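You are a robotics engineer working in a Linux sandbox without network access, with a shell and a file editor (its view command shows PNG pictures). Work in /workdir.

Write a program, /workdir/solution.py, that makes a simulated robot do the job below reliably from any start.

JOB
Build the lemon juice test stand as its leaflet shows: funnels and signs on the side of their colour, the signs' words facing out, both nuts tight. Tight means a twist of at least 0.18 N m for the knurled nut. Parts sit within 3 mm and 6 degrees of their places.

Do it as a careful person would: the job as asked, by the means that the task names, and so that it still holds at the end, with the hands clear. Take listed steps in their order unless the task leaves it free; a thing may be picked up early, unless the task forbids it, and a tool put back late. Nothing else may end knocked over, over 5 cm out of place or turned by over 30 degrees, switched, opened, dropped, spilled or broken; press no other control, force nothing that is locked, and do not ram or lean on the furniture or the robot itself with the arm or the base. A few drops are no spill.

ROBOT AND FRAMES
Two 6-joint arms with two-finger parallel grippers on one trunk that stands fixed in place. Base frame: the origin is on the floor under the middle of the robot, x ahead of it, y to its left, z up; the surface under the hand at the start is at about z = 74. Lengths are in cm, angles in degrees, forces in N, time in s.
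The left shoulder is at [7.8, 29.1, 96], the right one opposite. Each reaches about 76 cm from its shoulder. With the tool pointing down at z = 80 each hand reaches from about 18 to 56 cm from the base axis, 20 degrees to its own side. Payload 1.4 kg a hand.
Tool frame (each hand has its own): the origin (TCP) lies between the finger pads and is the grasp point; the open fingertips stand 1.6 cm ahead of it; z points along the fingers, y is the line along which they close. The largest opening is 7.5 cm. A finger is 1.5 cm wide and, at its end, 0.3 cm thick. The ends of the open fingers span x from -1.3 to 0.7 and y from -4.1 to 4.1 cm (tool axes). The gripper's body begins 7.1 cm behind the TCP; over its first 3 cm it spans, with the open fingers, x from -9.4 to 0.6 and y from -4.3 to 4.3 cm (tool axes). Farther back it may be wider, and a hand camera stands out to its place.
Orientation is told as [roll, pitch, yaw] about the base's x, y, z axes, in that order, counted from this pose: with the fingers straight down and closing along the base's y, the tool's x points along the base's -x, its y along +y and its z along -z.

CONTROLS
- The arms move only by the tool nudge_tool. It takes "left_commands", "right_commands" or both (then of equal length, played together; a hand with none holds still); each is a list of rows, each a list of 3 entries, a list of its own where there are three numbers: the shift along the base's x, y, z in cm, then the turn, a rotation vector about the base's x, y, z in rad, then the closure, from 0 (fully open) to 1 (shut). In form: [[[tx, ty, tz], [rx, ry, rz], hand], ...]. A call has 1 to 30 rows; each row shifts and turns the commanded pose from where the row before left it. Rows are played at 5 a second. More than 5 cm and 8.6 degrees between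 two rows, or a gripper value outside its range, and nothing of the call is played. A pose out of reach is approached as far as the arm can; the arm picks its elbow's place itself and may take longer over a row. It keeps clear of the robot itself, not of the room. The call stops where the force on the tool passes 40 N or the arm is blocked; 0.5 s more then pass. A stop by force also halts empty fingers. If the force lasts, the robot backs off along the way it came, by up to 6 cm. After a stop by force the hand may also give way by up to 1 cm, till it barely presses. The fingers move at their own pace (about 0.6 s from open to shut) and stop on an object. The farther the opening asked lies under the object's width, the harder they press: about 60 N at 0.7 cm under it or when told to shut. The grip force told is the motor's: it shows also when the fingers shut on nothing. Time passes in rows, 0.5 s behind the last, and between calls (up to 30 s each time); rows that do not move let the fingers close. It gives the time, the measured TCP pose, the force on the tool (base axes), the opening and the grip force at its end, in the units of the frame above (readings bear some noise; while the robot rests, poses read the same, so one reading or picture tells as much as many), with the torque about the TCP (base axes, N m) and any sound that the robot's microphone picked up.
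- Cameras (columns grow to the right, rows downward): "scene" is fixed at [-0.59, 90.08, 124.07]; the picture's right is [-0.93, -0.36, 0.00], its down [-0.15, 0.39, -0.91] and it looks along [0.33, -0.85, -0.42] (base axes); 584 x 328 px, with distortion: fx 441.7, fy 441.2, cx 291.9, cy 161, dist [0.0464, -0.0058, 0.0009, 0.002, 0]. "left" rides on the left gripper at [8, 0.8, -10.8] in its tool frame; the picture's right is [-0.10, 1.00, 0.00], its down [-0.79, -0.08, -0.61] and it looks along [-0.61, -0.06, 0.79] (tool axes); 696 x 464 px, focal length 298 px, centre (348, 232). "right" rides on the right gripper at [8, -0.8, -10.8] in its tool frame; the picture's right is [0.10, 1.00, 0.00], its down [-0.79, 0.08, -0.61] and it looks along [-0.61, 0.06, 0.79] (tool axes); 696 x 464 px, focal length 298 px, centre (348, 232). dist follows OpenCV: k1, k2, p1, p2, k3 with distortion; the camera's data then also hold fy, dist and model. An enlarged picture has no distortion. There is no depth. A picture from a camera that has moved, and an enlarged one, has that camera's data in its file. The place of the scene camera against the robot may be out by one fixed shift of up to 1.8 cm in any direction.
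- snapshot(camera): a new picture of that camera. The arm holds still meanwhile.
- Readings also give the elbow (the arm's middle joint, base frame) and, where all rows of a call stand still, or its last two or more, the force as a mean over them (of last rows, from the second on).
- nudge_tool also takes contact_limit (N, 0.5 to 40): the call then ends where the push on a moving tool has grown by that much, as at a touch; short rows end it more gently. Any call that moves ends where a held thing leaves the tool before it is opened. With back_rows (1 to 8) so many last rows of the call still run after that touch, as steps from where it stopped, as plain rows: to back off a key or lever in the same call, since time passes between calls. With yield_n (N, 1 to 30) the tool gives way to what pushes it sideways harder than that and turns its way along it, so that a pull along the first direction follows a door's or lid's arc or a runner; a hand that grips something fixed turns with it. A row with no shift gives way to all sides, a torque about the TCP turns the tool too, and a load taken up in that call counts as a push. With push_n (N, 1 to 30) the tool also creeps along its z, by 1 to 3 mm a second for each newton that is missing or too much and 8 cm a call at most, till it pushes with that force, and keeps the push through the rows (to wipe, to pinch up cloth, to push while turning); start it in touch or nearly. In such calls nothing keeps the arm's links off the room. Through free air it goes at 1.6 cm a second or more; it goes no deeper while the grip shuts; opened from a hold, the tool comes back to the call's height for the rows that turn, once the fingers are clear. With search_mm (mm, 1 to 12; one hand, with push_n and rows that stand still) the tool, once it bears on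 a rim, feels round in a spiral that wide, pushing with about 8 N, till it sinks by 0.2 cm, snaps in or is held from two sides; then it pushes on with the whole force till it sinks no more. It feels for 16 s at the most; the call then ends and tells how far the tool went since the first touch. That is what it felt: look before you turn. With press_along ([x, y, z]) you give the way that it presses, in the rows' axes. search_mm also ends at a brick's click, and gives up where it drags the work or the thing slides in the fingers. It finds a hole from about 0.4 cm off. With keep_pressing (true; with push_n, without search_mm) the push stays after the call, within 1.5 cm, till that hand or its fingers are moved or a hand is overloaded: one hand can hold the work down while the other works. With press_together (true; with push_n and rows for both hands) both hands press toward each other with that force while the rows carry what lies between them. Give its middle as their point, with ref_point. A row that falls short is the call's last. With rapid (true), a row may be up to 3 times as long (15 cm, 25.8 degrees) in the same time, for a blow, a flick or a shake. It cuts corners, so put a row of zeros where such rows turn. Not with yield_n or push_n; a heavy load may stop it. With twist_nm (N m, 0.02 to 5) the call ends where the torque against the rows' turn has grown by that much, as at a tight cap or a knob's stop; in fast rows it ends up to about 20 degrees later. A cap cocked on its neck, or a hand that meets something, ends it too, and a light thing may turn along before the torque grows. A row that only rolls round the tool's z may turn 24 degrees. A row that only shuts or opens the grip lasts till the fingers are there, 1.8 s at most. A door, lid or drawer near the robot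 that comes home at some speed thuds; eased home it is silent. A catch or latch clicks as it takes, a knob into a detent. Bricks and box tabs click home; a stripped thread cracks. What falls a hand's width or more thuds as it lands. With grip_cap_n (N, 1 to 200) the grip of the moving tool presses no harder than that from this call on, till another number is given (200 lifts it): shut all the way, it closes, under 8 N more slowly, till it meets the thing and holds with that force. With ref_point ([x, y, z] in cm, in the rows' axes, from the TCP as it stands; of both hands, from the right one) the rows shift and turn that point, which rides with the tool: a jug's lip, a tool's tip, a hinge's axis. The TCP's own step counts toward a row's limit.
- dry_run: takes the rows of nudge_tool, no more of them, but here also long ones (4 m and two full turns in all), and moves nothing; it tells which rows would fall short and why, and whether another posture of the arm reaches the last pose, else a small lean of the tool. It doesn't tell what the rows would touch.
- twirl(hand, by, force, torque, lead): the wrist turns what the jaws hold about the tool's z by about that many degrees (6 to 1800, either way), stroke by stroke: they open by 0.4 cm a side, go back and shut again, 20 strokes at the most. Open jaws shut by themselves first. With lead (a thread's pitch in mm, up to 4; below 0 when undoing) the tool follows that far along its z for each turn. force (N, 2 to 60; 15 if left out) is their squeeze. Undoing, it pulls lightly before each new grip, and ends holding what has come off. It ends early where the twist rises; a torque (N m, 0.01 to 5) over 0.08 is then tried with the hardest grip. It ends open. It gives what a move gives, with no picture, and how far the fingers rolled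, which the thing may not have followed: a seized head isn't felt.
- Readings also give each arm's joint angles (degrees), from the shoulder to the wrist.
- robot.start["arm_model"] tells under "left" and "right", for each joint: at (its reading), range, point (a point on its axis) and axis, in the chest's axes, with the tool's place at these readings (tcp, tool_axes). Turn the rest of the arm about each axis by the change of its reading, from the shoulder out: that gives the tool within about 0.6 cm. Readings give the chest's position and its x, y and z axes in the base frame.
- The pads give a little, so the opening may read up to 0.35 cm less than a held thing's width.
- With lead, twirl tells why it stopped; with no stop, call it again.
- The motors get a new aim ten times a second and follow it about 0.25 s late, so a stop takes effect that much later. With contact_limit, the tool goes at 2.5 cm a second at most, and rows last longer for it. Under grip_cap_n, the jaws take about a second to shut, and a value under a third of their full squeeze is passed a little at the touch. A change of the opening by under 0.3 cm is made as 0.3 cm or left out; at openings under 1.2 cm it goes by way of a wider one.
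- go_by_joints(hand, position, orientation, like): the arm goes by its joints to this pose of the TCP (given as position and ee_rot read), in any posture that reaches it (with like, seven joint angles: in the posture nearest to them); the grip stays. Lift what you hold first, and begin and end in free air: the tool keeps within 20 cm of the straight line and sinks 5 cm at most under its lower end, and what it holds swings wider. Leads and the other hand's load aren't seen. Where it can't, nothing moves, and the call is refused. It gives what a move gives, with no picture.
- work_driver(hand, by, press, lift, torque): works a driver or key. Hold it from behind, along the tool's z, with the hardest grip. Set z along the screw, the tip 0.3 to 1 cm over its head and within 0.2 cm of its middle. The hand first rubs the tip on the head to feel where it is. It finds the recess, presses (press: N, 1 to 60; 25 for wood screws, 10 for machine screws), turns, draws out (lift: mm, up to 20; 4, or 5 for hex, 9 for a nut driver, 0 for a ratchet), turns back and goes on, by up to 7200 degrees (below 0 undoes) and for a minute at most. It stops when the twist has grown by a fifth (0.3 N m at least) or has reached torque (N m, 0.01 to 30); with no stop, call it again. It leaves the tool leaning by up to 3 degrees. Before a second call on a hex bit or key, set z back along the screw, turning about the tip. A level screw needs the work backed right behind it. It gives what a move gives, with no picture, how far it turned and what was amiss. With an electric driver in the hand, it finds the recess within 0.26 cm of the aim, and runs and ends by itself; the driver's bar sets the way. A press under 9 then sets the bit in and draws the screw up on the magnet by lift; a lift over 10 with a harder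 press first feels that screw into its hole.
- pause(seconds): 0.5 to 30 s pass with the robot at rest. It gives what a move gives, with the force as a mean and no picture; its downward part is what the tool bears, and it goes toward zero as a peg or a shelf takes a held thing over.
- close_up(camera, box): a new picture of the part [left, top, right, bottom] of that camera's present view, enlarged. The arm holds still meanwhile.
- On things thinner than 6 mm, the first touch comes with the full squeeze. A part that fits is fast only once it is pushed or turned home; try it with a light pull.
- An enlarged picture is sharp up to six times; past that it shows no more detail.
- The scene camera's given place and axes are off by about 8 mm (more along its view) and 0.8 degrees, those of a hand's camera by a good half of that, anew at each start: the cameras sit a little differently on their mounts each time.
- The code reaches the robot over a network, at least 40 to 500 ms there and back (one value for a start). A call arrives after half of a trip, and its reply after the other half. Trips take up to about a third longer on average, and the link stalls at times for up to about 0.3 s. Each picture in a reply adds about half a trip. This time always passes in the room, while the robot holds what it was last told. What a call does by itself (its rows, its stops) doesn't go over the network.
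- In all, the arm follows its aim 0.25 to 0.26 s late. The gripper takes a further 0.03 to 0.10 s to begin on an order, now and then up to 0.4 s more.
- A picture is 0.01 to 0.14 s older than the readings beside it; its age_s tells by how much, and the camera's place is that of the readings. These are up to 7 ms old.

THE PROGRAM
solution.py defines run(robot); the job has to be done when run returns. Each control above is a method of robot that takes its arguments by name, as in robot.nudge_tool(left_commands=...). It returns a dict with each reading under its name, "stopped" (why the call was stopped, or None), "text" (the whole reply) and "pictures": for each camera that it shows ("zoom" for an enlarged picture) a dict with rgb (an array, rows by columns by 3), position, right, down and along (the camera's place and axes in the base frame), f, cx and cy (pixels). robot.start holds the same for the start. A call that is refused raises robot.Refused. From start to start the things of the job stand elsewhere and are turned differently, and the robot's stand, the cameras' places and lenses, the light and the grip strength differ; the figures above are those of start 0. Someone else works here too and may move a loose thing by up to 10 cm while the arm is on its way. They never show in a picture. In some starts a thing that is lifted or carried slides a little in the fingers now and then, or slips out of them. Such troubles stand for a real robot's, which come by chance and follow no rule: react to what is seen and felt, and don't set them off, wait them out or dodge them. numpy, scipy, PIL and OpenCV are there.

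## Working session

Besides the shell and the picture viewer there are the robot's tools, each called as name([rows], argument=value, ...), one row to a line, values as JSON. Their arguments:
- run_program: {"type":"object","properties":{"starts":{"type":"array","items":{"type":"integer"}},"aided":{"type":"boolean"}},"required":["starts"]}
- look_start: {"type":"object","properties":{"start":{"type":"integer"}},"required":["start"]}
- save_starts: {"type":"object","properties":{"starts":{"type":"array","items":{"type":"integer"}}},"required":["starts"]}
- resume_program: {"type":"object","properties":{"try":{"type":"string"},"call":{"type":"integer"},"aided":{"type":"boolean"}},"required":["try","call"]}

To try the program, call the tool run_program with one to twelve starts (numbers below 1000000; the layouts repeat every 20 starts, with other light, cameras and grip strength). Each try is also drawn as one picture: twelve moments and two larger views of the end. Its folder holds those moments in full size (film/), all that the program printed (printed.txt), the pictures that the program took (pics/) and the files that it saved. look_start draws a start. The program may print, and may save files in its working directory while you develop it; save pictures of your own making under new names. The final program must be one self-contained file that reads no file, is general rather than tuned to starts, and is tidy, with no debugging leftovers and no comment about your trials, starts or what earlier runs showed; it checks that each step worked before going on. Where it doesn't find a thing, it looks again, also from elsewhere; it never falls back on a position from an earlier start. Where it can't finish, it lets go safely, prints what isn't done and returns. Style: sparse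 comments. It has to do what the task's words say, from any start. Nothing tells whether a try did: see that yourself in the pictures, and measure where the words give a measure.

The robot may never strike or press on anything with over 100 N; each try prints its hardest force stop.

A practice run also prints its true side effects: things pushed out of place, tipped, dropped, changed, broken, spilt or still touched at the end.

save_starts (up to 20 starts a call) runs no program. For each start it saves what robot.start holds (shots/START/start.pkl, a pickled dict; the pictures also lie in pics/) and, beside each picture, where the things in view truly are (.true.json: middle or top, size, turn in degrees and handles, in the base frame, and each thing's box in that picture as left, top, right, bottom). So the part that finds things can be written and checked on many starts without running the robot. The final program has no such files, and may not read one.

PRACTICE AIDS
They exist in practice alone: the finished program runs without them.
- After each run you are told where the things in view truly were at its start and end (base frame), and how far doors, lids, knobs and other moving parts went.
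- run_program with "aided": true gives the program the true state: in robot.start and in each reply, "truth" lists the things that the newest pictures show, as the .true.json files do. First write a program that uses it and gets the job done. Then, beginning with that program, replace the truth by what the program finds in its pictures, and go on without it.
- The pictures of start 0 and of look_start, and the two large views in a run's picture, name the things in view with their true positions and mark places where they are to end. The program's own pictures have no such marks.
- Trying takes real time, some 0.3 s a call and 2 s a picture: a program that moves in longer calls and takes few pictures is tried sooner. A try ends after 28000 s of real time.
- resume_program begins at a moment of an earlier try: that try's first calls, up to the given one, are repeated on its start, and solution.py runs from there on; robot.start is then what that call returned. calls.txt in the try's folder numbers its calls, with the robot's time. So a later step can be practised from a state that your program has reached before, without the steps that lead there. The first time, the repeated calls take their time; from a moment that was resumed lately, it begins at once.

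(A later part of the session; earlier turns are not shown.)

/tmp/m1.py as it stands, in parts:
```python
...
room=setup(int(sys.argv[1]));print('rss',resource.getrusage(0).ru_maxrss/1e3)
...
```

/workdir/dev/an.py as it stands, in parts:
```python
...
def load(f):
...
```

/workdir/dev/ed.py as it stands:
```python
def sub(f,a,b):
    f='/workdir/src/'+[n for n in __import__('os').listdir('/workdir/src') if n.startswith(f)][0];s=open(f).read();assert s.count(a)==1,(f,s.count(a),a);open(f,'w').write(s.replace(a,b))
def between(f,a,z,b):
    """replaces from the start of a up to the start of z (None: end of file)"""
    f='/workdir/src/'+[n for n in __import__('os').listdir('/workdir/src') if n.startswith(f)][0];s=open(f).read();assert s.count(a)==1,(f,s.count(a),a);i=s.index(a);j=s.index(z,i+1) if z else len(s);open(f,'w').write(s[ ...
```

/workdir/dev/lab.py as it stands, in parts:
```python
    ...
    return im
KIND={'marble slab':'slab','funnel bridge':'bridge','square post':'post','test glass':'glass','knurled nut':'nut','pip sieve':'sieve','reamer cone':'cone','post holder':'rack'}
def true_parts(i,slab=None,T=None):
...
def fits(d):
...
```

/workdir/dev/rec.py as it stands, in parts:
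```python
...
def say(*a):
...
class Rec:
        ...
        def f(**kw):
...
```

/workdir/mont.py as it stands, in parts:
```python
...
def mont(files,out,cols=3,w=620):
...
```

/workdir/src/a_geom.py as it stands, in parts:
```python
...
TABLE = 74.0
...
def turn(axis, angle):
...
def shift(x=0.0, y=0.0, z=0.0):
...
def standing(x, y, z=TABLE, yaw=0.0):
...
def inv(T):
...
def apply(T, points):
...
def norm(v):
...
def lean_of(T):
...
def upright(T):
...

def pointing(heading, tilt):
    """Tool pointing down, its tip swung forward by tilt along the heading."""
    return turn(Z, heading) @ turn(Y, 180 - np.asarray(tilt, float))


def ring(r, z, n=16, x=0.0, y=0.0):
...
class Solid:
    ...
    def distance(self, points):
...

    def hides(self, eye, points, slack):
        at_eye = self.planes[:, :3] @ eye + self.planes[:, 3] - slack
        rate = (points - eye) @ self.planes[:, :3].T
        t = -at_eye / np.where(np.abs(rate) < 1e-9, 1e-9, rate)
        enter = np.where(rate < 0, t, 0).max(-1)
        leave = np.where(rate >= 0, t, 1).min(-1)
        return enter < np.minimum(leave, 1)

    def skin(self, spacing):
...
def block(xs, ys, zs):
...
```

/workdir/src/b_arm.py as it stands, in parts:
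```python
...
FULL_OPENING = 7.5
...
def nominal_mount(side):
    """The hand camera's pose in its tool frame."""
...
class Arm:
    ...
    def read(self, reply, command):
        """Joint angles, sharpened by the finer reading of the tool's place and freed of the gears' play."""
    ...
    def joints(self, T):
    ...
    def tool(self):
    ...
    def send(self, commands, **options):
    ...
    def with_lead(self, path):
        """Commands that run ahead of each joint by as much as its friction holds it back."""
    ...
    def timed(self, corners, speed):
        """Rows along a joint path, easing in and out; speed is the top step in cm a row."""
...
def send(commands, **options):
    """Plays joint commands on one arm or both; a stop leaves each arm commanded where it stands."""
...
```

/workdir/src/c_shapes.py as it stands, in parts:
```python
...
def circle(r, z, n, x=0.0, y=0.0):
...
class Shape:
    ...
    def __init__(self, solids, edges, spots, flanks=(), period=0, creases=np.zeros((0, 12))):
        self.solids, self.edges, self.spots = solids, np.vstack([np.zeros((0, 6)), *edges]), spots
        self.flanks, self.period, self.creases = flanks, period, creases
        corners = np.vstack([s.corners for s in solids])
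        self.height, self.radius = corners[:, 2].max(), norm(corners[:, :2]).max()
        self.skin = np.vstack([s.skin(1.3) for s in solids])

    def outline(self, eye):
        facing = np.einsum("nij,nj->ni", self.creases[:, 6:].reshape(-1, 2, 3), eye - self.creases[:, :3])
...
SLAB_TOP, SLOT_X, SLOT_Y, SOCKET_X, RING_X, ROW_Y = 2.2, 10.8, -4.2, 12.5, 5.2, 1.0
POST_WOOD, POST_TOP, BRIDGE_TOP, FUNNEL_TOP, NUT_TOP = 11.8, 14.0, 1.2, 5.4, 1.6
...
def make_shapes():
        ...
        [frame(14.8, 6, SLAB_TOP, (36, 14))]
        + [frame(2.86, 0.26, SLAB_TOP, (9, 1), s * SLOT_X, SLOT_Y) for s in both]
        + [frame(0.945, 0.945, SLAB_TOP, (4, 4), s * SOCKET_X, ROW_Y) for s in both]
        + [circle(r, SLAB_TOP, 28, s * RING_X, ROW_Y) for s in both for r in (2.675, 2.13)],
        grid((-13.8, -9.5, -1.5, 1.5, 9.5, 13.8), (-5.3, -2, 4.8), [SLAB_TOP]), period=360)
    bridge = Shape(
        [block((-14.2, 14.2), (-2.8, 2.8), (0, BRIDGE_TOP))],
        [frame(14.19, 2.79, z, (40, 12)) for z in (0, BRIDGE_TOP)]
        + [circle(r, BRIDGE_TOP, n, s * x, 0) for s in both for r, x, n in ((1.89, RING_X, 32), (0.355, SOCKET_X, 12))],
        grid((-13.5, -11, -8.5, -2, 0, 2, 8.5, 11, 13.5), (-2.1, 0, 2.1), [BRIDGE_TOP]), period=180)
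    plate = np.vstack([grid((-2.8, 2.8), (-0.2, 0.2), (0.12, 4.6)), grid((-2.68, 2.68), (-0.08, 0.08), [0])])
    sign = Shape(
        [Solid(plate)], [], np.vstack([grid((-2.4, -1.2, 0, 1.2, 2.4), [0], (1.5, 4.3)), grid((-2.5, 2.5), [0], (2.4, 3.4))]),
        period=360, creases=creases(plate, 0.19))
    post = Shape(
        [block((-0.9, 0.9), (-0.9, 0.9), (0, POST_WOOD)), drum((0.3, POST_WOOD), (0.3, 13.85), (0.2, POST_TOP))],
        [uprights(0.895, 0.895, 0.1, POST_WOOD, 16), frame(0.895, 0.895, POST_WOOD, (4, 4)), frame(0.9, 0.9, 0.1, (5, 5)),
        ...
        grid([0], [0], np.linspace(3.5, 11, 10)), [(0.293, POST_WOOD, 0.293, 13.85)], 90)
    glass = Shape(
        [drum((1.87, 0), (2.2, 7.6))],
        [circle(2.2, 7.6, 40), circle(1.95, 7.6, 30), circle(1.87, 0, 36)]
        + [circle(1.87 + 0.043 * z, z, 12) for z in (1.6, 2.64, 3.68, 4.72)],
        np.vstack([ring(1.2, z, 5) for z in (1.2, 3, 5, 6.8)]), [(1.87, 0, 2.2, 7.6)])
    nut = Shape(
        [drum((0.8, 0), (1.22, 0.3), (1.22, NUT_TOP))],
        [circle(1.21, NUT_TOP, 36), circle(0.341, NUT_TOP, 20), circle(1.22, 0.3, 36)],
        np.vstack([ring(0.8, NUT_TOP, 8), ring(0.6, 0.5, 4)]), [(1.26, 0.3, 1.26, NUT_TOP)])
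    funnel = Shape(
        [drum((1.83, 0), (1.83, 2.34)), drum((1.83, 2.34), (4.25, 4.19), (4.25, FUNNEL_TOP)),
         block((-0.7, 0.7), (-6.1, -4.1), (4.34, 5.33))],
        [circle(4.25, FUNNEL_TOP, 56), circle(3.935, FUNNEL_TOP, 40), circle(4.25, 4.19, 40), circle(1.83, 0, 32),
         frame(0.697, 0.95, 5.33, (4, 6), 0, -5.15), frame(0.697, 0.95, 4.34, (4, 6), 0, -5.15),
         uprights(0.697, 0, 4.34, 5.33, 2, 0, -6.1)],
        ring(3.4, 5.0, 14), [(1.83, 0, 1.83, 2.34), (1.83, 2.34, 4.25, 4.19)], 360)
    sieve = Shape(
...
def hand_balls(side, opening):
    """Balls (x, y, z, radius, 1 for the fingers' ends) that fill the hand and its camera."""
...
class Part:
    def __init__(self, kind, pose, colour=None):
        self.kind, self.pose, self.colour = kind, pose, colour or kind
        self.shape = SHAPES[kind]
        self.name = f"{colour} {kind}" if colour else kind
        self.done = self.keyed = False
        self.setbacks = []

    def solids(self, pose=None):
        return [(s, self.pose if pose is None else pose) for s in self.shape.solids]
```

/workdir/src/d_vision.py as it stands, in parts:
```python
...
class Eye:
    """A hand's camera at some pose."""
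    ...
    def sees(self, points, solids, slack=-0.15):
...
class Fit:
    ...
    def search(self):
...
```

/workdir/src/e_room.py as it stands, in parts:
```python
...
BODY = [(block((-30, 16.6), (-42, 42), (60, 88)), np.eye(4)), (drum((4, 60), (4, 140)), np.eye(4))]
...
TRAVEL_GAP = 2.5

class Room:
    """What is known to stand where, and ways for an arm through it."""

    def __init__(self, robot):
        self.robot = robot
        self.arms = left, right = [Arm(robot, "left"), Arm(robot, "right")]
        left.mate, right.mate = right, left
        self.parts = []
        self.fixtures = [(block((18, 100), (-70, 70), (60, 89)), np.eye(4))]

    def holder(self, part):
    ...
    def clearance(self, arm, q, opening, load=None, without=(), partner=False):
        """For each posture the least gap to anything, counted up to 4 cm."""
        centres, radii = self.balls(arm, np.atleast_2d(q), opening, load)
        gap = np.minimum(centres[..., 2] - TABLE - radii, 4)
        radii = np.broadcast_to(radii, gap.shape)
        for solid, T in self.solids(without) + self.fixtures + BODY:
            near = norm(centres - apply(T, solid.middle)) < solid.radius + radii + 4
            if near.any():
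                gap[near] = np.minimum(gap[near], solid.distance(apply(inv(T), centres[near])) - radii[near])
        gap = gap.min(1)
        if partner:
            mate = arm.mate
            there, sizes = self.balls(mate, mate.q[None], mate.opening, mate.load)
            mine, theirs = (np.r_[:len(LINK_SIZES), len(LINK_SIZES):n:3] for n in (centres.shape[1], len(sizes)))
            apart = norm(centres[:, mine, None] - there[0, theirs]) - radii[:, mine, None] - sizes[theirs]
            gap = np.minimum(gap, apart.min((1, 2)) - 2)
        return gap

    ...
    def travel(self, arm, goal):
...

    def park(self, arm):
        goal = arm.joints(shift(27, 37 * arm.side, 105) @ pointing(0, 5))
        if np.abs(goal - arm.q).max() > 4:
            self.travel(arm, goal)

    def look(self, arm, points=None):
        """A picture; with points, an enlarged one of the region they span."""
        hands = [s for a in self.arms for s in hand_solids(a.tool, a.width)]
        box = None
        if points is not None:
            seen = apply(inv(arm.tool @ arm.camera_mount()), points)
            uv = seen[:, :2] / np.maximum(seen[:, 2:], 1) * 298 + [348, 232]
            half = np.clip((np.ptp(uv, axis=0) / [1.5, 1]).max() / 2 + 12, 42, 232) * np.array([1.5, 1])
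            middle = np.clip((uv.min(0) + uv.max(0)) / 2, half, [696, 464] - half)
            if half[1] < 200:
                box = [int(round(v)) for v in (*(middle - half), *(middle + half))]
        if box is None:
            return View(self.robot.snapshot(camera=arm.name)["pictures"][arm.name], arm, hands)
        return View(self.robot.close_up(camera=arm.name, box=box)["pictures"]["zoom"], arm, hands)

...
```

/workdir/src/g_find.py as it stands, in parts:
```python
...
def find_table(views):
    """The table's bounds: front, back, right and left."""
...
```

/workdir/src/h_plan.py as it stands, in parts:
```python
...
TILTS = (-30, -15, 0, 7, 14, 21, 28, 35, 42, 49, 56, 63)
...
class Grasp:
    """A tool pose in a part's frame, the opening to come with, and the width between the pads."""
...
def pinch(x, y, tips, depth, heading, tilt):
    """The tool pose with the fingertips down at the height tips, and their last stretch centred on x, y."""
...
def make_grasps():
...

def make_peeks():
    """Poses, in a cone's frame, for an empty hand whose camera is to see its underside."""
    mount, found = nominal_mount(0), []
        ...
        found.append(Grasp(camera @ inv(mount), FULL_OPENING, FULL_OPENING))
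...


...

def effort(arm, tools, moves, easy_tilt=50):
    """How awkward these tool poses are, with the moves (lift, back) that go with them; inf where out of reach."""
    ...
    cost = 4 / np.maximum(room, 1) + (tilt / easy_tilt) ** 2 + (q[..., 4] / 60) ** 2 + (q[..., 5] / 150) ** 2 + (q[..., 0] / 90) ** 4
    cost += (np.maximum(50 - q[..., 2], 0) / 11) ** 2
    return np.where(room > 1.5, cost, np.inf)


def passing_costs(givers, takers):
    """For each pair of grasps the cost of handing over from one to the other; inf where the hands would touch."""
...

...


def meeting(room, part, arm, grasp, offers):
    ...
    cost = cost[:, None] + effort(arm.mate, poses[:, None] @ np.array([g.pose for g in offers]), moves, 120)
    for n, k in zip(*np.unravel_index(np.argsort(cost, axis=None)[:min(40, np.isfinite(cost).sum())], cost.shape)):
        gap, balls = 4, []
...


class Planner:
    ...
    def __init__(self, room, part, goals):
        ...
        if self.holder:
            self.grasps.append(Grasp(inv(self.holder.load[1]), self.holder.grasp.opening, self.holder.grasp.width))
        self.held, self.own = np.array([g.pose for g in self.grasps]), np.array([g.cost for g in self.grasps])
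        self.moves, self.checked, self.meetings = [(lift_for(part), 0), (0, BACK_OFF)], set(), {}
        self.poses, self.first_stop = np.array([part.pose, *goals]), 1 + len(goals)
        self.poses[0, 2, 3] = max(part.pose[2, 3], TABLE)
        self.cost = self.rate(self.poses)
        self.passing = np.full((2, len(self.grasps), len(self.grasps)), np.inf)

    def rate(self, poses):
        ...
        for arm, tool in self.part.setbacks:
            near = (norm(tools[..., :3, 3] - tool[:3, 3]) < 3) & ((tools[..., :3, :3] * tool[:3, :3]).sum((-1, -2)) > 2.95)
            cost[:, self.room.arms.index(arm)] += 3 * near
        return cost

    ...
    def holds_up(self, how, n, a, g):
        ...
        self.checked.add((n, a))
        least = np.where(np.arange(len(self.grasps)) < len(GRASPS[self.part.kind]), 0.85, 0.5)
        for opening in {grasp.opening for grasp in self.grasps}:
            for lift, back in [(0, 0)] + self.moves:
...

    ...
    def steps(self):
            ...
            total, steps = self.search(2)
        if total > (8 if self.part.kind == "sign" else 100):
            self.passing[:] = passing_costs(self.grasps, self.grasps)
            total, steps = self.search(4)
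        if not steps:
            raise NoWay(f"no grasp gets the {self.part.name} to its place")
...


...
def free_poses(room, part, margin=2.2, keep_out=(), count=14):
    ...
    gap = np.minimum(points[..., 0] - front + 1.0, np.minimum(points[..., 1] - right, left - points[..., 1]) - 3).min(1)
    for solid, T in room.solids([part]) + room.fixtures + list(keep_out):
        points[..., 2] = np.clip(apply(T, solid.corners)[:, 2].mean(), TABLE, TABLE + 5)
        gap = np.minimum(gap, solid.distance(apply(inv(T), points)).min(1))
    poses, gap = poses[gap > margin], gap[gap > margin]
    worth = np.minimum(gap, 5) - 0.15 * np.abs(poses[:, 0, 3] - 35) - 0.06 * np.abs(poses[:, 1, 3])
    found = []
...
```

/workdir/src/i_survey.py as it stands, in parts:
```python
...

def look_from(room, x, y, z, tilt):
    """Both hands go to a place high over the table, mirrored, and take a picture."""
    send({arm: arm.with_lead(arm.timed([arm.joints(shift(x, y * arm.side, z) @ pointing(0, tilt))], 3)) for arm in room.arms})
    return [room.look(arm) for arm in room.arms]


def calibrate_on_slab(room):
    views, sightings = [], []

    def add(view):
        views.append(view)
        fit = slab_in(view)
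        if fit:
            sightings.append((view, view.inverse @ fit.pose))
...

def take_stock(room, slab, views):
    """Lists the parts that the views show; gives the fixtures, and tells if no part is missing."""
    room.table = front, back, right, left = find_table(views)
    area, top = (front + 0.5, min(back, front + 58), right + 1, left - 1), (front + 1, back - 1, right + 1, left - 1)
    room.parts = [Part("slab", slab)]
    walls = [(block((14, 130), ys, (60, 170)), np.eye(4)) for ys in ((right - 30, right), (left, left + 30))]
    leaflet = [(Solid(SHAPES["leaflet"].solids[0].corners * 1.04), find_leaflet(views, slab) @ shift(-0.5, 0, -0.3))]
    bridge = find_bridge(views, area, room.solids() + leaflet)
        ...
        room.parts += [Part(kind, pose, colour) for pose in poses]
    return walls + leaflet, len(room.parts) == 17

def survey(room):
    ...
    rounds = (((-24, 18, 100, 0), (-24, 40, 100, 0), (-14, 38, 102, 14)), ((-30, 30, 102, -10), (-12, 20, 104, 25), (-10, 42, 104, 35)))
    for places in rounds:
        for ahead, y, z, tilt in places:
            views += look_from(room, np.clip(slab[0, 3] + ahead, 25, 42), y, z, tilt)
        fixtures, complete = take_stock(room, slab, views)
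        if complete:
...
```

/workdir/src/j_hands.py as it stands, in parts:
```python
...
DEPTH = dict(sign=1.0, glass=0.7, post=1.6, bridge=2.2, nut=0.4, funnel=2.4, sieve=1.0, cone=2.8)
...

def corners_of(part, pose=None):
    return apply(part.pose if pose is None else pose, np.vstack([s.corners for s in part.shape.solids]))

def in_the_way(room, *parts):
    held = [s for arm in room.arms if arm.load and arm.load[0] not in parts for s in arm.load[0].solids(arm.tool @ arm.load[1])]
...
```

```bash
cd /workdir && for s in 43 47 55; do echo == $s; grep "TRUE.*post" runs/040_start$s/say.txt | tail -1 | cut -c1-150; grep "TRUE.*bridge" runs/040_start$s/say.txt | tail -1;  awk '/nut \[\(.seat/,/gap|TROUBLE/' runs/040_start$s/say.txt | grep "nut \[\|probe\|TRUE" | sed -e "s/('knurled nut', \[[0-9., -]*, 74.8\], [0-9., -]*)//; s/knurled nut//" | cut -c1-70 | paste - - | head -11; done; awk '/ 383 nut/,/TROUBLE/' runs/040_start43/say.txt | head -14 | cut -c1-130; ls runs/040_start43/p3[89]*.png
```

```text
== 43
    TRUE [('square post', [56.2, 9.5, 81.6], -77.0, 0), ('square post', [62.4, -14.7, 81.6], -165.0, 0), ('post holder', [60.5, 28.3, 75.2], -74.0, 0)
    TRUE [('funnel bridge', [59.2, -2.6, 87.0], -76.0, 0)]
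703.6 383 nut [('seat', 'right', 34, [ 62.32, -15.43]))]	    probe 0.4 [-0.01 -0.02  0.25 -0.14  0.24  0.21]
    TRUE [('', [62.1, -14.8, 89.4], 61.0, 0), ]	    probe 0.4 [0.08 0.04 0.27 0.26 0.38 0.18]
    TRUE [('', [62.2, -14.7, 89.4], 61.0, 1), ]	    probe 0.4 [ 0.19  0.02  0.24  0.39 -0.04  0.22]
    TRUE [('', [62.6, -14.7, 89.4], 61.0, 1), ]	    probe 0.4 [ 0.02  0.01  0.26 -0.31  0.07  0.05]
    TRUE [('', [62.0, -14.8, 89.4], 61.0, 0), ]	    probe 0.4 [-0.02  0.02  0.25 -0.47  0.45 -0.  ]
    TRUE [('', [62.1, -14.7, 89.4], 61.0, 1), ]	    probe 0.4 [ 0.07  0.01  0.22 -0.69  0.39  0.15]
    TRUE [('', [62.4, -14.7, 89.4], 61.0, 0), ]	    probe 0.4 [ 0.04  0.03  0.25 -0.05  0.1   0.19]
    TRUE [('', [62.1, -14.8, 89.4], 61.0, 0), ]	    probe 0.4 [ 0.27  0.11  0.25  0.26 -0.1   0.38]
    TRUE [('', [62.4, -14.7, 89.4], 61.0, 1), ]	    probe 0.4 [-0.1  -0.02  0.27 -0.52  0.67  0.09]
    TRUE [('', [62.1, -14.7, 89.4], 61.0, 1), ]	862.1 512 nut [('seat', 'right', 33, [ 62.45, -15.45]))]
    probe 0.4 [-0.03  0.02  0.26  0.08  0.2   0.58]	    TRUE [('', [62.1, -14.6, 89.4], 46.0, 0), ]
== 47
    TRUE [('square post', [52.6, 15.1, 81.6], -74.0, 0), ('square post', [59.1, -9.1, 81.6], -165.0, 0)]
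    TRUE [('funnel bridge', [55.9, 3.0, 87.0], -75.0, 0), ('blue funnel', [53.6, 7.7, 87.9], -75.0, 0), ('red funnel', [56.4, -2.3, 87.9], -73.0, 0)]
654.0 417 nut [('seat', 'right', 35, [59.71, -7.56]))]	    probe 0.4 [ 0.03 -0.04  0.41  0.01  0.13 -0.23]
    TRUE [, ('', [58.9, -9.3, 89.4], -166.0, 0)]	    probe 0.4 [ 0.14  0.03  0.39  0.35  0.22 -0.55]
    TRUE [, ('', [59.0, -9.2, 89.4], -167.0, 1)]	    probe 0.4 [ 0.12  0.05  0.37 -0.64 -0.34  0.38]
    TRUE [, ('', [58.9, -9.2, 89.4], -166.0, 1)]	    probe 0.4 [ 0.07 -0.04  0.35 -0.3   0.08  0.12]
    TRUE [, ('', [59.0, -9.3, 89.4], -166.0, 0)]	    probe 0.4 [-0.09 -0.07  0.35 -0.11  1.15 -0.48]
    TRUE [, ('', [58.8, -9.4, 89.4], -167.0, 1)]	    probe 0.4 [ 0.03  0.05  0.38 -1.12  0.45  1.24]
    TRUE [, ('', [58.8, -9.2, 89.4], -165.0, 1)]	    probe 0.4 [ 0.02 -0.01  0.38  0.31  0.34 -0.65]
    TRUE [, ('', [58.9, -9.3, 89.4], -167.0, 1)]	    probe 0.4 [ 0.3   0.09  0.34  0.19 -0.02  0.4 ]
    TRUE [, ('', [59.0, -9.2, 89.0], -166.0, 1)]	    TRUE [, ('', [59.1, -9.1, 89.0], -166.0, 0)]
    TRUE [, ('', [59.1, -9.1, 89.0], -166.0, 0)]	    TRUE [, ('', [59.1, -9.1, 89.0], -166.0, 0)]
1207.6 714 nut [('seat', 'left', 1, [52.7 , 16.64]))]	    probe 0.4 [-0.1  -0.07 -0.1  -0.16  0.96 -0.28]
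== 55
    TRUE [('square post', [59.6, 10.6, 81.6], -90.0, 0), ('square post', [59.7, -14.4, 81.6], 180.0, 0)]
    TRUE [('funnel bridge', [59.6, -1.8, 87.0], -89.0, 0), ('blue funnel', [58.7, 3.4, 87.9], -90.0, 0), ('red funnel', [58.8, -7.0, 87.9], -89.0, 0)]
578.8 352 nut [('seat', 'right', 35, [ 60.23, -12.58]))]	    probe 0.4 [ 0.11  0.03  0.41 -0.3   0.06 -0.15]
    TRUE [('', [59.6, -14.4, 89.4], 51.0, 0), ]	    probe 0.4 [ 0.08  0.03  0.4  -0.29  0.36 -0.05]
    TRUE [('', [59.6, -14.3, 89.4], 51.0, 1), ]	    probe 0.4 [ 0.11  0.04  0.29 -0.3   0.24  0.17]
    TRUE [('', [59.5, -14.3, 89.0], 50.0, 1), ]	    TRUE [('', [59.7, -14.3, 89.0], 50.0, 0), ]
    TRUE [('', [59.7, -14.3, 89.0], 50.0, 0), ]	    TRUE [('', [59.7, -14.3, 89.0], 50.0, 0), ]
1092.5 586 nut [('seat', 'left', 28, [59.54, 12.24]))]	    probe 0.4 [ 0.02 -0.09 -0.11  0.54  0.52 -0.74]
    TRUE [('', [59.7, -14.3, 88.4], 24.0, 0), ('knurled nut', [59.6, 1	    TRUE [('', [59.7, -14.3, 88.4], 24.0, 0), ('knurled nut', [59.6, 1
    TRUE [('', [59.7, -14.3, 88.4], 24.0, 0), ('knurled nut', [59.6, 1	    TRUE [('', [59.7, -14.3, 88.4], 24.0, 0), ('knurled nut', [59.6, 1
703.6 383 nut [('seat', 'right', 34, [ 62.32, -15.43]))]
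    held nut 0.84 0.66 65 [-0.07  0.    0.09  0.02 -0.22 -0.04] 
    base bridge 0.83 0.63 189 [-0.22 -0.14 -0.09 -0.14 -0.23  0.27]
    came [-0.18  0.01  0.47 -0.17  0.63  0.31]
     trim 1 [-0.05 -0.02 -0.09  0.13  0.03 -0.17]
    held nut 0.85 0.82 65 [-0.    0.    0.   -0.01 -0.01  0.01] 
    base bridge 0.84 0.7 176 [ 0.01  0.04  0.03  0.05 -0.04  0.01]
     trim 1 [ 0.01  0.04 -0.14  0.14  0.01 -0.24]
    probe 0.4 [-0.01 -0.02  0.25 -0.14  0.24  0.21]
    wiggle [ 0.23  0.07  0.25  0.09 -0.27  0.26]
    held nut 0.84 0.81 65 [-0.    0.    0.   -0.01 -0.04  0.01] 
    base bridge 0.82 0.66 173 [ 0.09  0.09 -0.   -0.    0.11  0.19]
    seen [ 0.09 -0.03  0.26  0.11 -0.42  0.07]
    TRUE [('knurled nut', [62.1, -14.8, 89.4], 61.0, 0), ('knurled nut', [36.8, 34.8, 74.8], -94.0, 0)]
runs/040_start43/p380.png
runs/040_start43/p382.png
runs/040_start43/p385.png
runs/040_start43/p386.png
runs/040_start43/p39.png
runs/040_start43/p390.png
runs/040_start43/p391.png
runs/040_start43/p396.png
runs/040_start43/p397.png
```

```bash
cd /workdir && cat > /tmp/b1.py <<'E'
exec(open('/workdir/dev/lab.py').read())
import re,collections
R=collections.defaultdict(list)
for d in sum([sorted(glob.glob(f'runs/{int(a):03d}_start*')) for a in sys.argv[1:]],[]):
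    L=pickle.load(open(d+'/log.pkl','rb')) if os.path.exists(d+'/log.pkl') else None
    FS=fits(d);lines=open(d+'/say.txt').read().split('\n');seen=None
    for l in lines:
        m=re.match(r'[\d.]+ (\d+) (?:red |blue )?(\w+) \[\(\'(\w+)\', \'(\w)\w+\', (\d+)',l)
        if m: call,kind,tilt=int(m[1]),m[2],int(m[5]);seen=None
        if l.startswith('    seen'): seen=np.array([float(x) for x in re.findall(r'-?\d+\.\d*',l)])
        if l.startswith('    result') and 'True' in l and seen is not None:
            F=[f for f in FS if f['kind']==kind and f['views'][-1]['call']>call][2]
            s=F['pose'][:3,3]-F['views'][-1]['pose'][:3,3];h=s*[1,1,0];h/=norm(h)
            R[kind].append((tilt,np.degrees(np.arctan2(-s[2],norm(s[:2]))),seen[:3]@h,seen[:3]@np.cross([0,0,1],h),seen[2]))
for k,v in R.items():
    v=np.array(sorted(v));print(k,len(v))
    for a,b in((0,15),(15,30),(30,45),(45,90)):
        w=v[(v[:,0]>=a)&(v[:,0]<b)]
        if len(w): print('   ',len(w),'tilt,slope,ahead,left,z',w.mean(0),'sd',w[:,2:].std(0))
E
python3 /tmp/b1.py 38 39 40
```

```text
sign 32
    1 tilt,slope,ahead,left,z [14.   47.52  0.04  0.07 -0.06] sd [0. 0. 0.]
    20 tilt,slope,ahead,left,z [21.95 41.43  0.09  0.04 -0.06] sd [0.04 0.04 0.04]
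    6 tilt,slope,ahead,left,z [42.33 26.35  0.12 -0.   -0.01] sd [0.04 0.04 0.05]
    5 tilt,slope,ahead,left,z [52.6  16.15  0.05 -0.03  0.02] sd [0.04 0.07 0.01]
glass 32
    9 tilt,slope,ahead,left,z [ 7.56 58.21 -0.05 -0.01  0.02] sd [0.05 0.02 0.02]
    9 tilt,slope,ahead,left,z [22.67 47.95 -0.04  0.02  0.04] sd [0.03 0.04 0.02]
    8 tilt,slope,ahead,left,z [36.75 36.16  0.11  0.01  0.13] sd [0.1  0.03 0.03]
    6 tilt,slope,ahead,left,z [52.17 24.27  0.02  0.01  0.11] sd [0.08 0.02 0.05]
post 30
    4 tilt,slope,ahead,left,z [ 8.75 62.09  0.03  0.01 -0.07] sd [0.04 0.02 0.04]
    11 tilt,slope,ahead,left,z [20.36 53.66  0.09  0.01 -0.07] sd [0.02 0.03 0.02]
    12 tilt,slope,ahead,left,z [36.33 43.65  0.07 -0.02 -0.  ] sd [0.08 0.03 0.04]
    3 tilt,slope,ahead,left,z [53.67 33.08  0.08 -0.01  0.  ] sd [0.02 0.01 0.01]
bridge 11
    1 tilt,slope,ahead,left,z [14.   47.35  0.1  -0.25  0.08] sd [0. 0. 0.]
    5 tilt,slope,ahead,left,z [25.8  33.36 -0.07 -0.2   0.09] sd [0.28 0.22 0.08]
    3 tilt,slope,ahead,left,z [40.33 21.16 -0.23 -0.07  0.04] sd [0.3  0.09 0.06]
    2 tilt,slope,ahead,left,z [50.    8.16  0.41  0.34  0.18] sd [0.01 0.36 0.1 ]
nut 21
    10 tilt,slope,ahead,left,z [ 5.7  58.83  0.03  0.   -0.04] sd [0.06 0.04 0.03]
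    5 tilt,slope,ahead,left,z [24.   39.87  0.18  0.   -0.06] sd [0.06 0.06 0.05]
    6 tilt,slope,ahead,left,z [34.17 25.06  0.19 -0.01 -0.03] sd [0.12 0.05 0.1 ]
funnel 20
    2 tilt,slope,ahead,left,z [13.5  59.09  0.09  0.03 -0.04] sd [0.08 0.03 0.03]
    2 tilt,slope,ahead,left,z [27.   37.63  0.13 -0.1   0.11] sd [0.04 0.06 0.09]
    10 tilt,slope,ahead,left,z [35.7  28.88  0.14 -0.    0.04] sd [0.08 0.07 0.03]
    6 tilt,slope,ahead,left,z [53.   21.34  0.1   0.12  0.05] sd [0.07 0.12 0.06]
sieve 20
    2 tilt,slope,ahead,left,z [13.5  46.52 -0.11 -0.01  0.18] sd [0.01 0.05 0.06]
    6 tilt,slope,ahead,left,z [26.5  36.7  -0.03  0.01  0.11] sd [0.1  0.07 0.05]
    9 tilt,slope,ahead,left,z [39.33 25.66 -0.03 -0.02  0.03] sd [0.12 0.04 0.04]
    3 tilt,slope,ahead,left,z [51.   14.71 -0.   -0.02  0.05] sd [0.1  0.03 0.07]
cone 18
    5 tilt,slope,ahead,left,z [23.6  37.35 -0.05  0.    0.06] sd [0.03 0.02 0.03]
    8 tilt,slope,ahead,left,z [38.75 24.46 -0.03  0.    0.06] sd [0.05 0.02 0.05]
    5 tilt,slope,ahead,left,z [49.2  14.55 -0.04  0.01  0.06] sd [0.04 0.02 0.03]
```

```bash
cd /workdir && grep -h "^stock" runs/03[89]*/say.txt runs/040*/say.txt | cut -c1-34 | sort | uniq | tr '\n' ' '; echo; cat runs/040_start41/printed.txt | cut -c1-600; ls runs/040_start41 | grep -v "^p[0-9]\|^ck_"; python3 - <<'E'
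import pickle
L=pickle.load(open('/workdir/runs/040_start45/log.pkl','rb'))
for l in L[::-1]:
    if l[2].get('truth'):
        T=l[2]['truth'];print(type(T));print([t for t in (T['things'] if isinstance(T,dict) else T) if 'bridge' in t['name']]);break
E
ls runs/040_start45/p32*
```

```text
stock [ 18.   89.  -53.5  56. ] [( stock [ 18.  89. -49.  61.] [('sla stock [ 18.  90. -49.  61.] [('sla stock [ 18.5  89.  -53.5  56.5] [( stock [ 18.5  89.5 -58.5  51.5] [( stock [ 20.   91.5 -59.   51. ] [( stock [ 20.   92.5 -59.   51.5] [( stock [ 23.   94.5 -43.5  66.5] [( stock [ 24.   94.5 -52.5  58. ] [( stock [ 25.  96. -49.  61.] [('sla stock [ 27.5  98.5 -48.   61.5] [( stock [ 28.   97.  -57.5  53. ] [( stock [ 28.5  99.5 -57.5  52.5] [( stock [ 28.5 100.  -59.5  51. ] [( stock [ 28.5 101.  -59.   51. ] [( stock [ 29.  100.5 -59.5  50.5] [( stock [ 33.5 105.  -54.   56.5] [( 
The stand is built.
calls.txt
film
film.png
fits.pkl
log.pkl
pics
printed.txt
say.txt
solution.py
<class 'list'>
[{'name': 'funnel bridge', 'centre': [54.9, 0.3, 78.8], 'size': [28.4, 5.6, 1.2], 'yaw': -77.0, 'tilt': 127, 'foot_top_z': [76.2, 81.4]}]
runs/040_start45/p32.png
runs/040_start45/p320.png
runs/040_start45/p325.png
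runs/040_start45/p327.png
runs/040_start45/p329.png
```

```bash
cd /workdir && python3 -c "
from mont import mont
import cv2
mont([cv2.imread(f'runs/040_start45/p{c}.png') for c in (325,327,329)],'v/a.png',3,620)"
```

```text
(no output)
```

View /workdir/v/a.png

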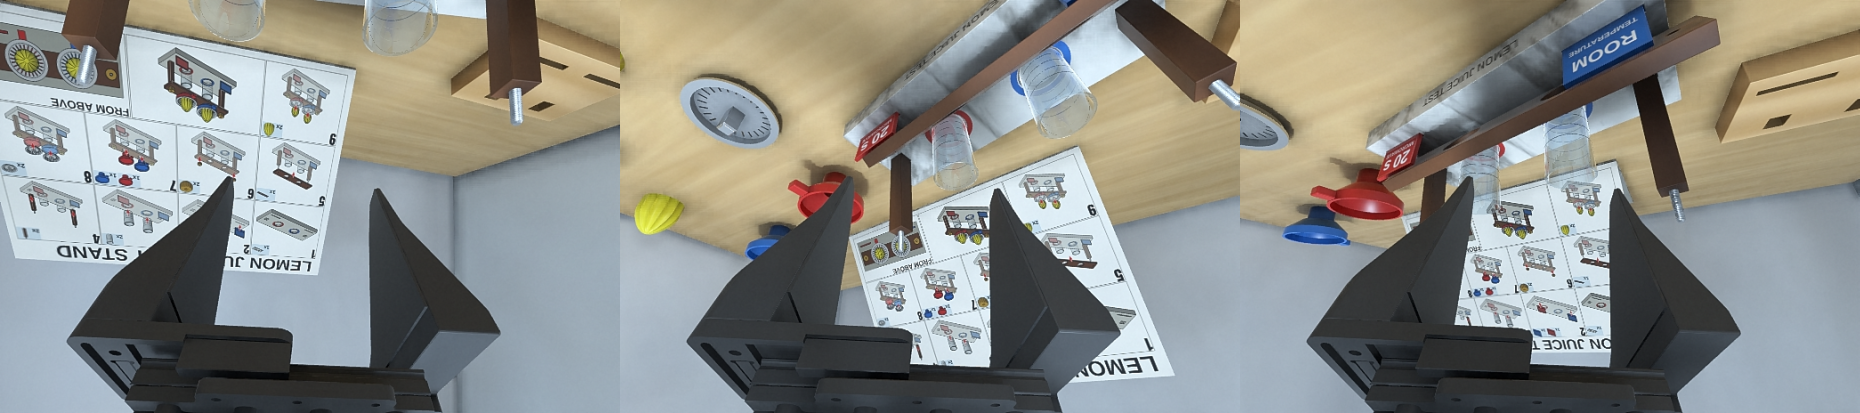

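```bash
cd /workdir && cp -r src /tmp/src_040 && cat > /tmp/e1.py <<'E'
exec(open('/workdir/dev/ed.py').read())
sub('a_','''def pointing(heading, tilt):''','''def levelled(T):
    return upright(T) if lean_of(T) < 6 else T


def pointing(heading, tilt):''')
sub('a_','''    def hides(self, eye, points, slack):''','''    def gap(self, T, points, reach):
        """How far the points are from the body at the pose T, counted up to the reach."""
        near = norm(points - apply(T, self.middle)) < self.radius + reach
        gaps = np.full(near.shape, float(reach))
        gaps[near] = self.distance(apply(inv(T), points[near]))
        return np.minimum(gaps, reach)

    def hides(self, eye, points, slack):''')
# shapes
sub('c_','''        self.skin = np.vstack([s.skin(1.3) for s in solids])
''','''        self.skin = np.vstack([s.skin(1.3) for s in solids])
        self.corners, self.middle = corners, shift(z=self.height / 2)
''')
sub('c_','''[circle(r, BRIDGE_TOP, n, s * x, 0) for s in both for r, x, n in ((1.89, RING_X, 32), (0.355, SOCKET_X, 12))],''',
'''[circle(r, z, n, s * x, 0) for z in (0, BRIDGE_TOP) for s in both for r, x, n in ((1.89, RING_X, 32), (0.355, SOCKET_X, 12))],''')
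sub('c_','''circle(0.341, NUT_TOP, 20), circle(1.22, 0.3, 36)],''','''circle(0.341, NUT_TOP, 20), circle(1.21, 0.3, 36), circle(0.341, 0, 20)],''')
sub('c_','''[(1.26, 0.3, 1.26, NUT_TOP)])''','''[(1.24, 0.3, 1.24, NUT_TOP)])''')
sub('c_','''        self.done = self.keyed = False
''','''        self.done, self.keyed = False, kind != "cone"
''')
# room
sub('e_','''        self.fixtures = [(block((18, 100), (-70, 70), (60, 89)), np.eye(4))]
''','''        self.walls = walls(-43, 43)
        self.fixtures = [(block((18, 100), (-70, 70), (60, 89)), np.eye(4))]
''')
sub('e_','''class Room:
''','''def walls(right, left):
    return [(block((-40, 130), ys, (60, 170)), np.eye(4)) for ys in ((right - 30, right), (left, left + 30))]


class Room:
''')
sub('e_','self.solids(without) + self.fixtures + BODY:','self.solids(without) + self.fixtures + self.walls + BODY:')
between('e_','    def park(self, arm):','    def look(self','''    def park(self, arm):
        postures = np.array([[swing * arm.side, -5, 92, 80, 0, swing * arm.side] for swing in (16, 8, 0)], float)
        goal = postures[np.argmax(self.clearance(arm, postures, arm.opening) > TRAVEL_GAP)]
        if np.abs(goal - arm.q).max() > 4:
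            self.travel(arm, goal)

''')
# survey
between('i_','def look_from(room','def calibrate_on_slab','''def look_from(room, x, y, z, tilt):
    """Both hands go to a place high over the table, mirrored, and take a picture."""
    paths = {}
    for arm in room.arms:
        postures = arm.joints(shift(x, np.arange(y, 0, -2) * arm.side, z) @ pointing(0, tilt))
        centres, radii = room.balls(arm, postures, FULL_OPENING)
        gaps = np.min([wall.distance(centres) - radii for wall, _ in room.walls], (0, 2))
        paths[arm] = arm.with_lead(arm.timed([postures[np.argmax(gaps > TRAVEL_GAP)]], 3))
    send(paths)
    return [room.look(arm) for arm in room.arms]


''')
between('i_','def take_stock','    leaflet = [(Solid','''def take_stock(room, slab, views):
    """Lists the parts that the views show; gives the leaflet's stand, and tells if no part is missing."""
    front, back, right, left = room.table
    area, top = (front + 0.5, min(back, front + 58), right + 1, left - 1), (front + 1, back - 1, right + 1, left - 1)
    room.parts = [Part("slab", slab)]
''')
sub('i_','return walls + leaflet, len','return leaflet, len')
sub('i_','''    for places in rounds:
        for ahead''','''    room.walls = walls(*np.clip(find_table(views)[2:], (-60, 43), (-43, 60)))
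    for places in rounds:
        for ahead''')
sub('i_','''        fixtures, complete = take''','''        room.table = find_table(views)
        room.walls = walls(*room.table[2:])
        fixtures, complete = take''')
# planner
between('h_','def make_peeks():','def effort(','''def make_pinch_lines():
    """Ways to pinch a part that lies anyhow: a frame whose y is the line of closing, the width, how far the tips may pass it."""
    def across(z, width, reach, step=15, first=0):
        return [(standing(0, 0, z, heading), width, reach) for heading in range(first, 360, step)]

    def by_faces(places, width, reach):
        return [(place @ turn(X, way), width, reach) for place in places for way in (-90, 90)]

    return dict(
        sign=across(2.3, 5.6, 0.9, 180, 90) + across(2.3, 0.4, 0.6, 180),
        glass=across(3.6, 4.1, 1.0),
        post=across(6.2, 1.8, 0.9, 90),
        bridge=across(0.6, 5.6, 0.9, 180) + by_faces(shift(0, [-1.5, 1.5], 0.6), 1.2, 0.9),
        nut=across(0.9, 2.5, 0.7),
        funnel=across(0.9, 3.66, 0.8),
        sieve=across(2.4, 1.36, 0.6, 90) + by_faces(turn(Z, np.arange(0, 360, 15)) @ shift(4.1, 0, 1.15), 0.3, 0.2),
        cone=across(1.3, 4.7, 0.9))


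def make_peeks(face):
    """Poses, in a part's frame, for an empty hand whose camera is to look along the z of one of its faces."""
    mount, found = nominal_mount(0), []
    for heading, slant, roll in itertools.product(range(0, 360, 45), (10, 28), range(0, 360, 45)):
        camera = face @ turn(Z, heading) @ turn(X, slant) @ turn(Z, roll) @ shift(z=-18) @ turn(X, -22)
        found.append(Grasp(camera @ inv(mount), FULL_OPENING, FULL_OPENING))
    return found


GRASPS, PINCH_LINES = make_grasps(), make_pinch_lines()
PEEKS = dict(cone=make_peeks(np.eye(4)), sign=make_peeks(shift(z=2.3) @ turn(X, -90)))


def rescue_grasps(part):
    """Grasps from above for a part that has fallen over."""
    found = []
    for line, width, reach in PINCH_LINES[part.kind]:
        T = part.pose @ line
        closing = T[:3, 1].copy()
        level = np.cross(closing, [0, 0, 1]) + [1e-6, 0, 0]
        T[:3, :3] = np.column_stack([level, closing, np.cross(level, closing)]) / [norm(level), 1, norm(level)]
        reach = min(reach, T[2, 3] - TABLE - abs(closing[2]) * (width / 2 + 1) - 0.12)
        balls = hand_balls(0, width + 0.8)
        for tilt in TILTS if reach > 0 else ():
            pose = inv(part.pose) @ T @ pinch(0, 0, -reach, 2 * reach, 0, tilt)
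            gaps = [solid.distance(apply(pose, balls[:, :3])) - balls[:, 3] for solid in part.shape.solids]
            if np.min(gaps) > 0.1:
                found.append(Grasp(pose, min(width + 2, FULL_OPENING), width, 1 + 4 * abs(closing[2])))
    return found


''')
sub('h_','(np.maximum(50 - q[..., 2], 0) / 11) ** 2','(np.maximum(56 - q[..., 2], 0) / 12) ** 2')
sub('h_','''    for n, k in zip(*np.unravel''','''    for hand, tool in part.setbacks:
        tools = poses[:, None] @ (grasp.pose if hand is arm else np.array([g.pose for g in offers]))
        cost += 3 * alike(tools, tool)
    for n, k in zip(*np.unravel''')
sub('h_','''def passing_costs(''','''def alike(tools, tool):
    return (norm(tools[..., :3, 3] - tool[:3, 3]) < 3) & ((tools[..., :3, :3] * tool[:3, :3]).sum((-1, -2)) > 2.95)


def passing_costs(''')
sub('h_','''            near = (norm(tools[..., :3, 3] - tool[:3, 3]) < 3) & ((tools[..., :3, :3] * tool[:3, :3]).sum((-1, -2)) > 2.95)
            cost[:, self.room.arms.index(arm)] += 3 * near
''','''            cost[:, self.room.arms.index(arm)] += 3 * alike(tools, tool)
''')
sub('h_','''self.holder.grasp.width))
        self.held''','''self.holder.grasp.width))
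        elif lean_of(part.pose) > 6:
            self.grasps += rescue_grasps(part)
        self.held''')
sub('h_','''        self.poses[0, 2, 3] = max(part.pose[2, 3], TABLE)
''','''        self.poses[0, 2, 3] += max(TABLE - corners_of(part)[:, 2].min(), 0)
''')
sub('h_','''        least = np.where(np.arange(len(self.grasps)) < len(GRASPS[self.part.kind]), 0.85, 0.5)
''','''        height = DEPTH[self.part.kind] + 0.3 if 0 < n < self.first_stop else self.part.shape.height / 2
        cameras, others = (self.poses[n] @ self.held @ arm.mount)[:, :3, 3], self.room.solids([self.part])
        for spot in apply(self.poses[n], ring(1.5, height, 4)):
            self.cost[n, a] += ~Eye(shift(*spot)).sees(cameras, others)
        least = np.where(np.arange(len(self.grasps)) < len(GRASPS[self.part.kind]), 0.85, 0.5)
''')
between('h_','''        if total > (8 if self.part.kind''','''        if not steps:''','''        standard = len(GRASPS[self.part.kind])
        usable = [standard] if self.holder else np.flatnonzero(np.isfinite(self.cost[0]).any(0))
        for givers in (usable, np.arange(standard)):
            if total > (8 if self.part.kind == "sign" or givers is usable else 100) and len(givers):
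                self.passing[:, givers, :standard] = passing_costs([self.grasps[g] for g in givers], self.grasps[:standard])
                total, steps = self.search(4)
''')
sub('h_','''    for solid, T in room.solids([part]) + room.fixtures + list(keep_out):
        points[..., 2] = np.clip(apply(T, solid.corners)[:, 2].mean(), TABLE, TABLE + 5)
        gap = np.minimum(gap, solid.distance(apply(inv(T), points)).min(1))
    poses, gap = poses[gap > margin], gap[gap > margin]
''','''    for solid, T in room.solids([part]) + room.fixtures + list(keep_out):
        points[..., 2] = np.clip(apply(T, solid.corners)[:, 2].mean(), TABLE, TABLE + 5)
        gap = np.minimum(gap, solid.gap(T, points, 5).min(1))
        poses, points, gap = poses[gap > margin], points[gap > margin], gap[gap > margin]
''')
sub('h_','worth = np.minimum(gap, 5) - 0.15','worth = gap - 0.15')
between('j_','def corners_of','def in_the_way','')
sub('c_','''        return [(s, self.pose if pose is None else pose) for s in self.shape.solids]
''','''        return [(s, self.pose if pose is None else pose) for s in self.shape.solids]


def corners_of(part, pose=None):
    return apply(part.pose if pose is None else pose, part.shape.corners)
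''')
E
python3 /tmp/e1.py && python3 /tmp/m1.py 0 2>&1 | grep -v "^pass\|^init\|^holds" &
sleep 1; cd /workdir; sed -i 's/    meas(.pass.*//; s/GRASPS\[.cone.\]\[3\],PEEKS/GRASPS["cone"][3],PEEKS["cone"]/' /tmp/m1.py; wait
```

```text
rss 103.492
free bridge 98 MB 0.2 s
rate 38 3 MB 0.0 s
free funnel 5 MB 0.0 s
rate 120 54 MB 0.1 s
free cone 9 MB 0.0 s
rate 336 43 MB 0.1 s
free sign 6 MB 0.0 s
rate 336 23 MB 0.0 s
free glass 5 MB 0.0 s
rate 336 105 MB 0.3 s
view 80 MB 0.4 s
Traceback (most recent call last):
  File "/tmp/m1.py", line 15, in <module>
    meas('meet',lambda:meeting(room,[p for p in room.parts if p.kind=='cone'][0],room.arms[0],GRASPS["cone"][3],PEEKS["cone"]))
    ^^^^^^^^^^^^^^^^^^^^^^^^^^^^^^^^^^^^^^^^^^^^^^^^^^^^^^^^^^^^^^^^^^^^^^^^^^^^^^^^^^^^^^^^^^^^^^^^^^^^^^^^^^^^^^^^^^^
  File "/tmp/m1.py", line 5, in meas
    tracemalloc.reset_peak();t=time.time();r=f();print(name,round(tracemalloc.get_traced_memory()[1]/1e6),'MB',round(time.time()-t,1),'s',flush=True);return r
                                             ~^^
  File "/tmp/m1.py", line 15, in <lambda>
    meas('meet',lambda:meeting(room,[p for p in room.parts if p.kind=='cone'][0],room.arms[0],GRASPS["cone"][3],PEEKS["cone"]))
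                       ^^^^^^^^^^^^^^^^^^^^^^^^^^^^^^^^^^^^^^^^^^^^^^^^^^^^^^^^^^^^^^^^^^^^^^^^^^^^^^^^^^^^^^^^^^^^^^^
  File "/workdir/src/h_plan.py", line 137, in meeting
    cost = cost[:, None] + effort(arm.mate, poses[:, None] @ np.array([g.pose for g in offers]), moves, 120)
                                                                       ^^^^^^
AttributeError: 'str' object has no attribute 'pose'
```

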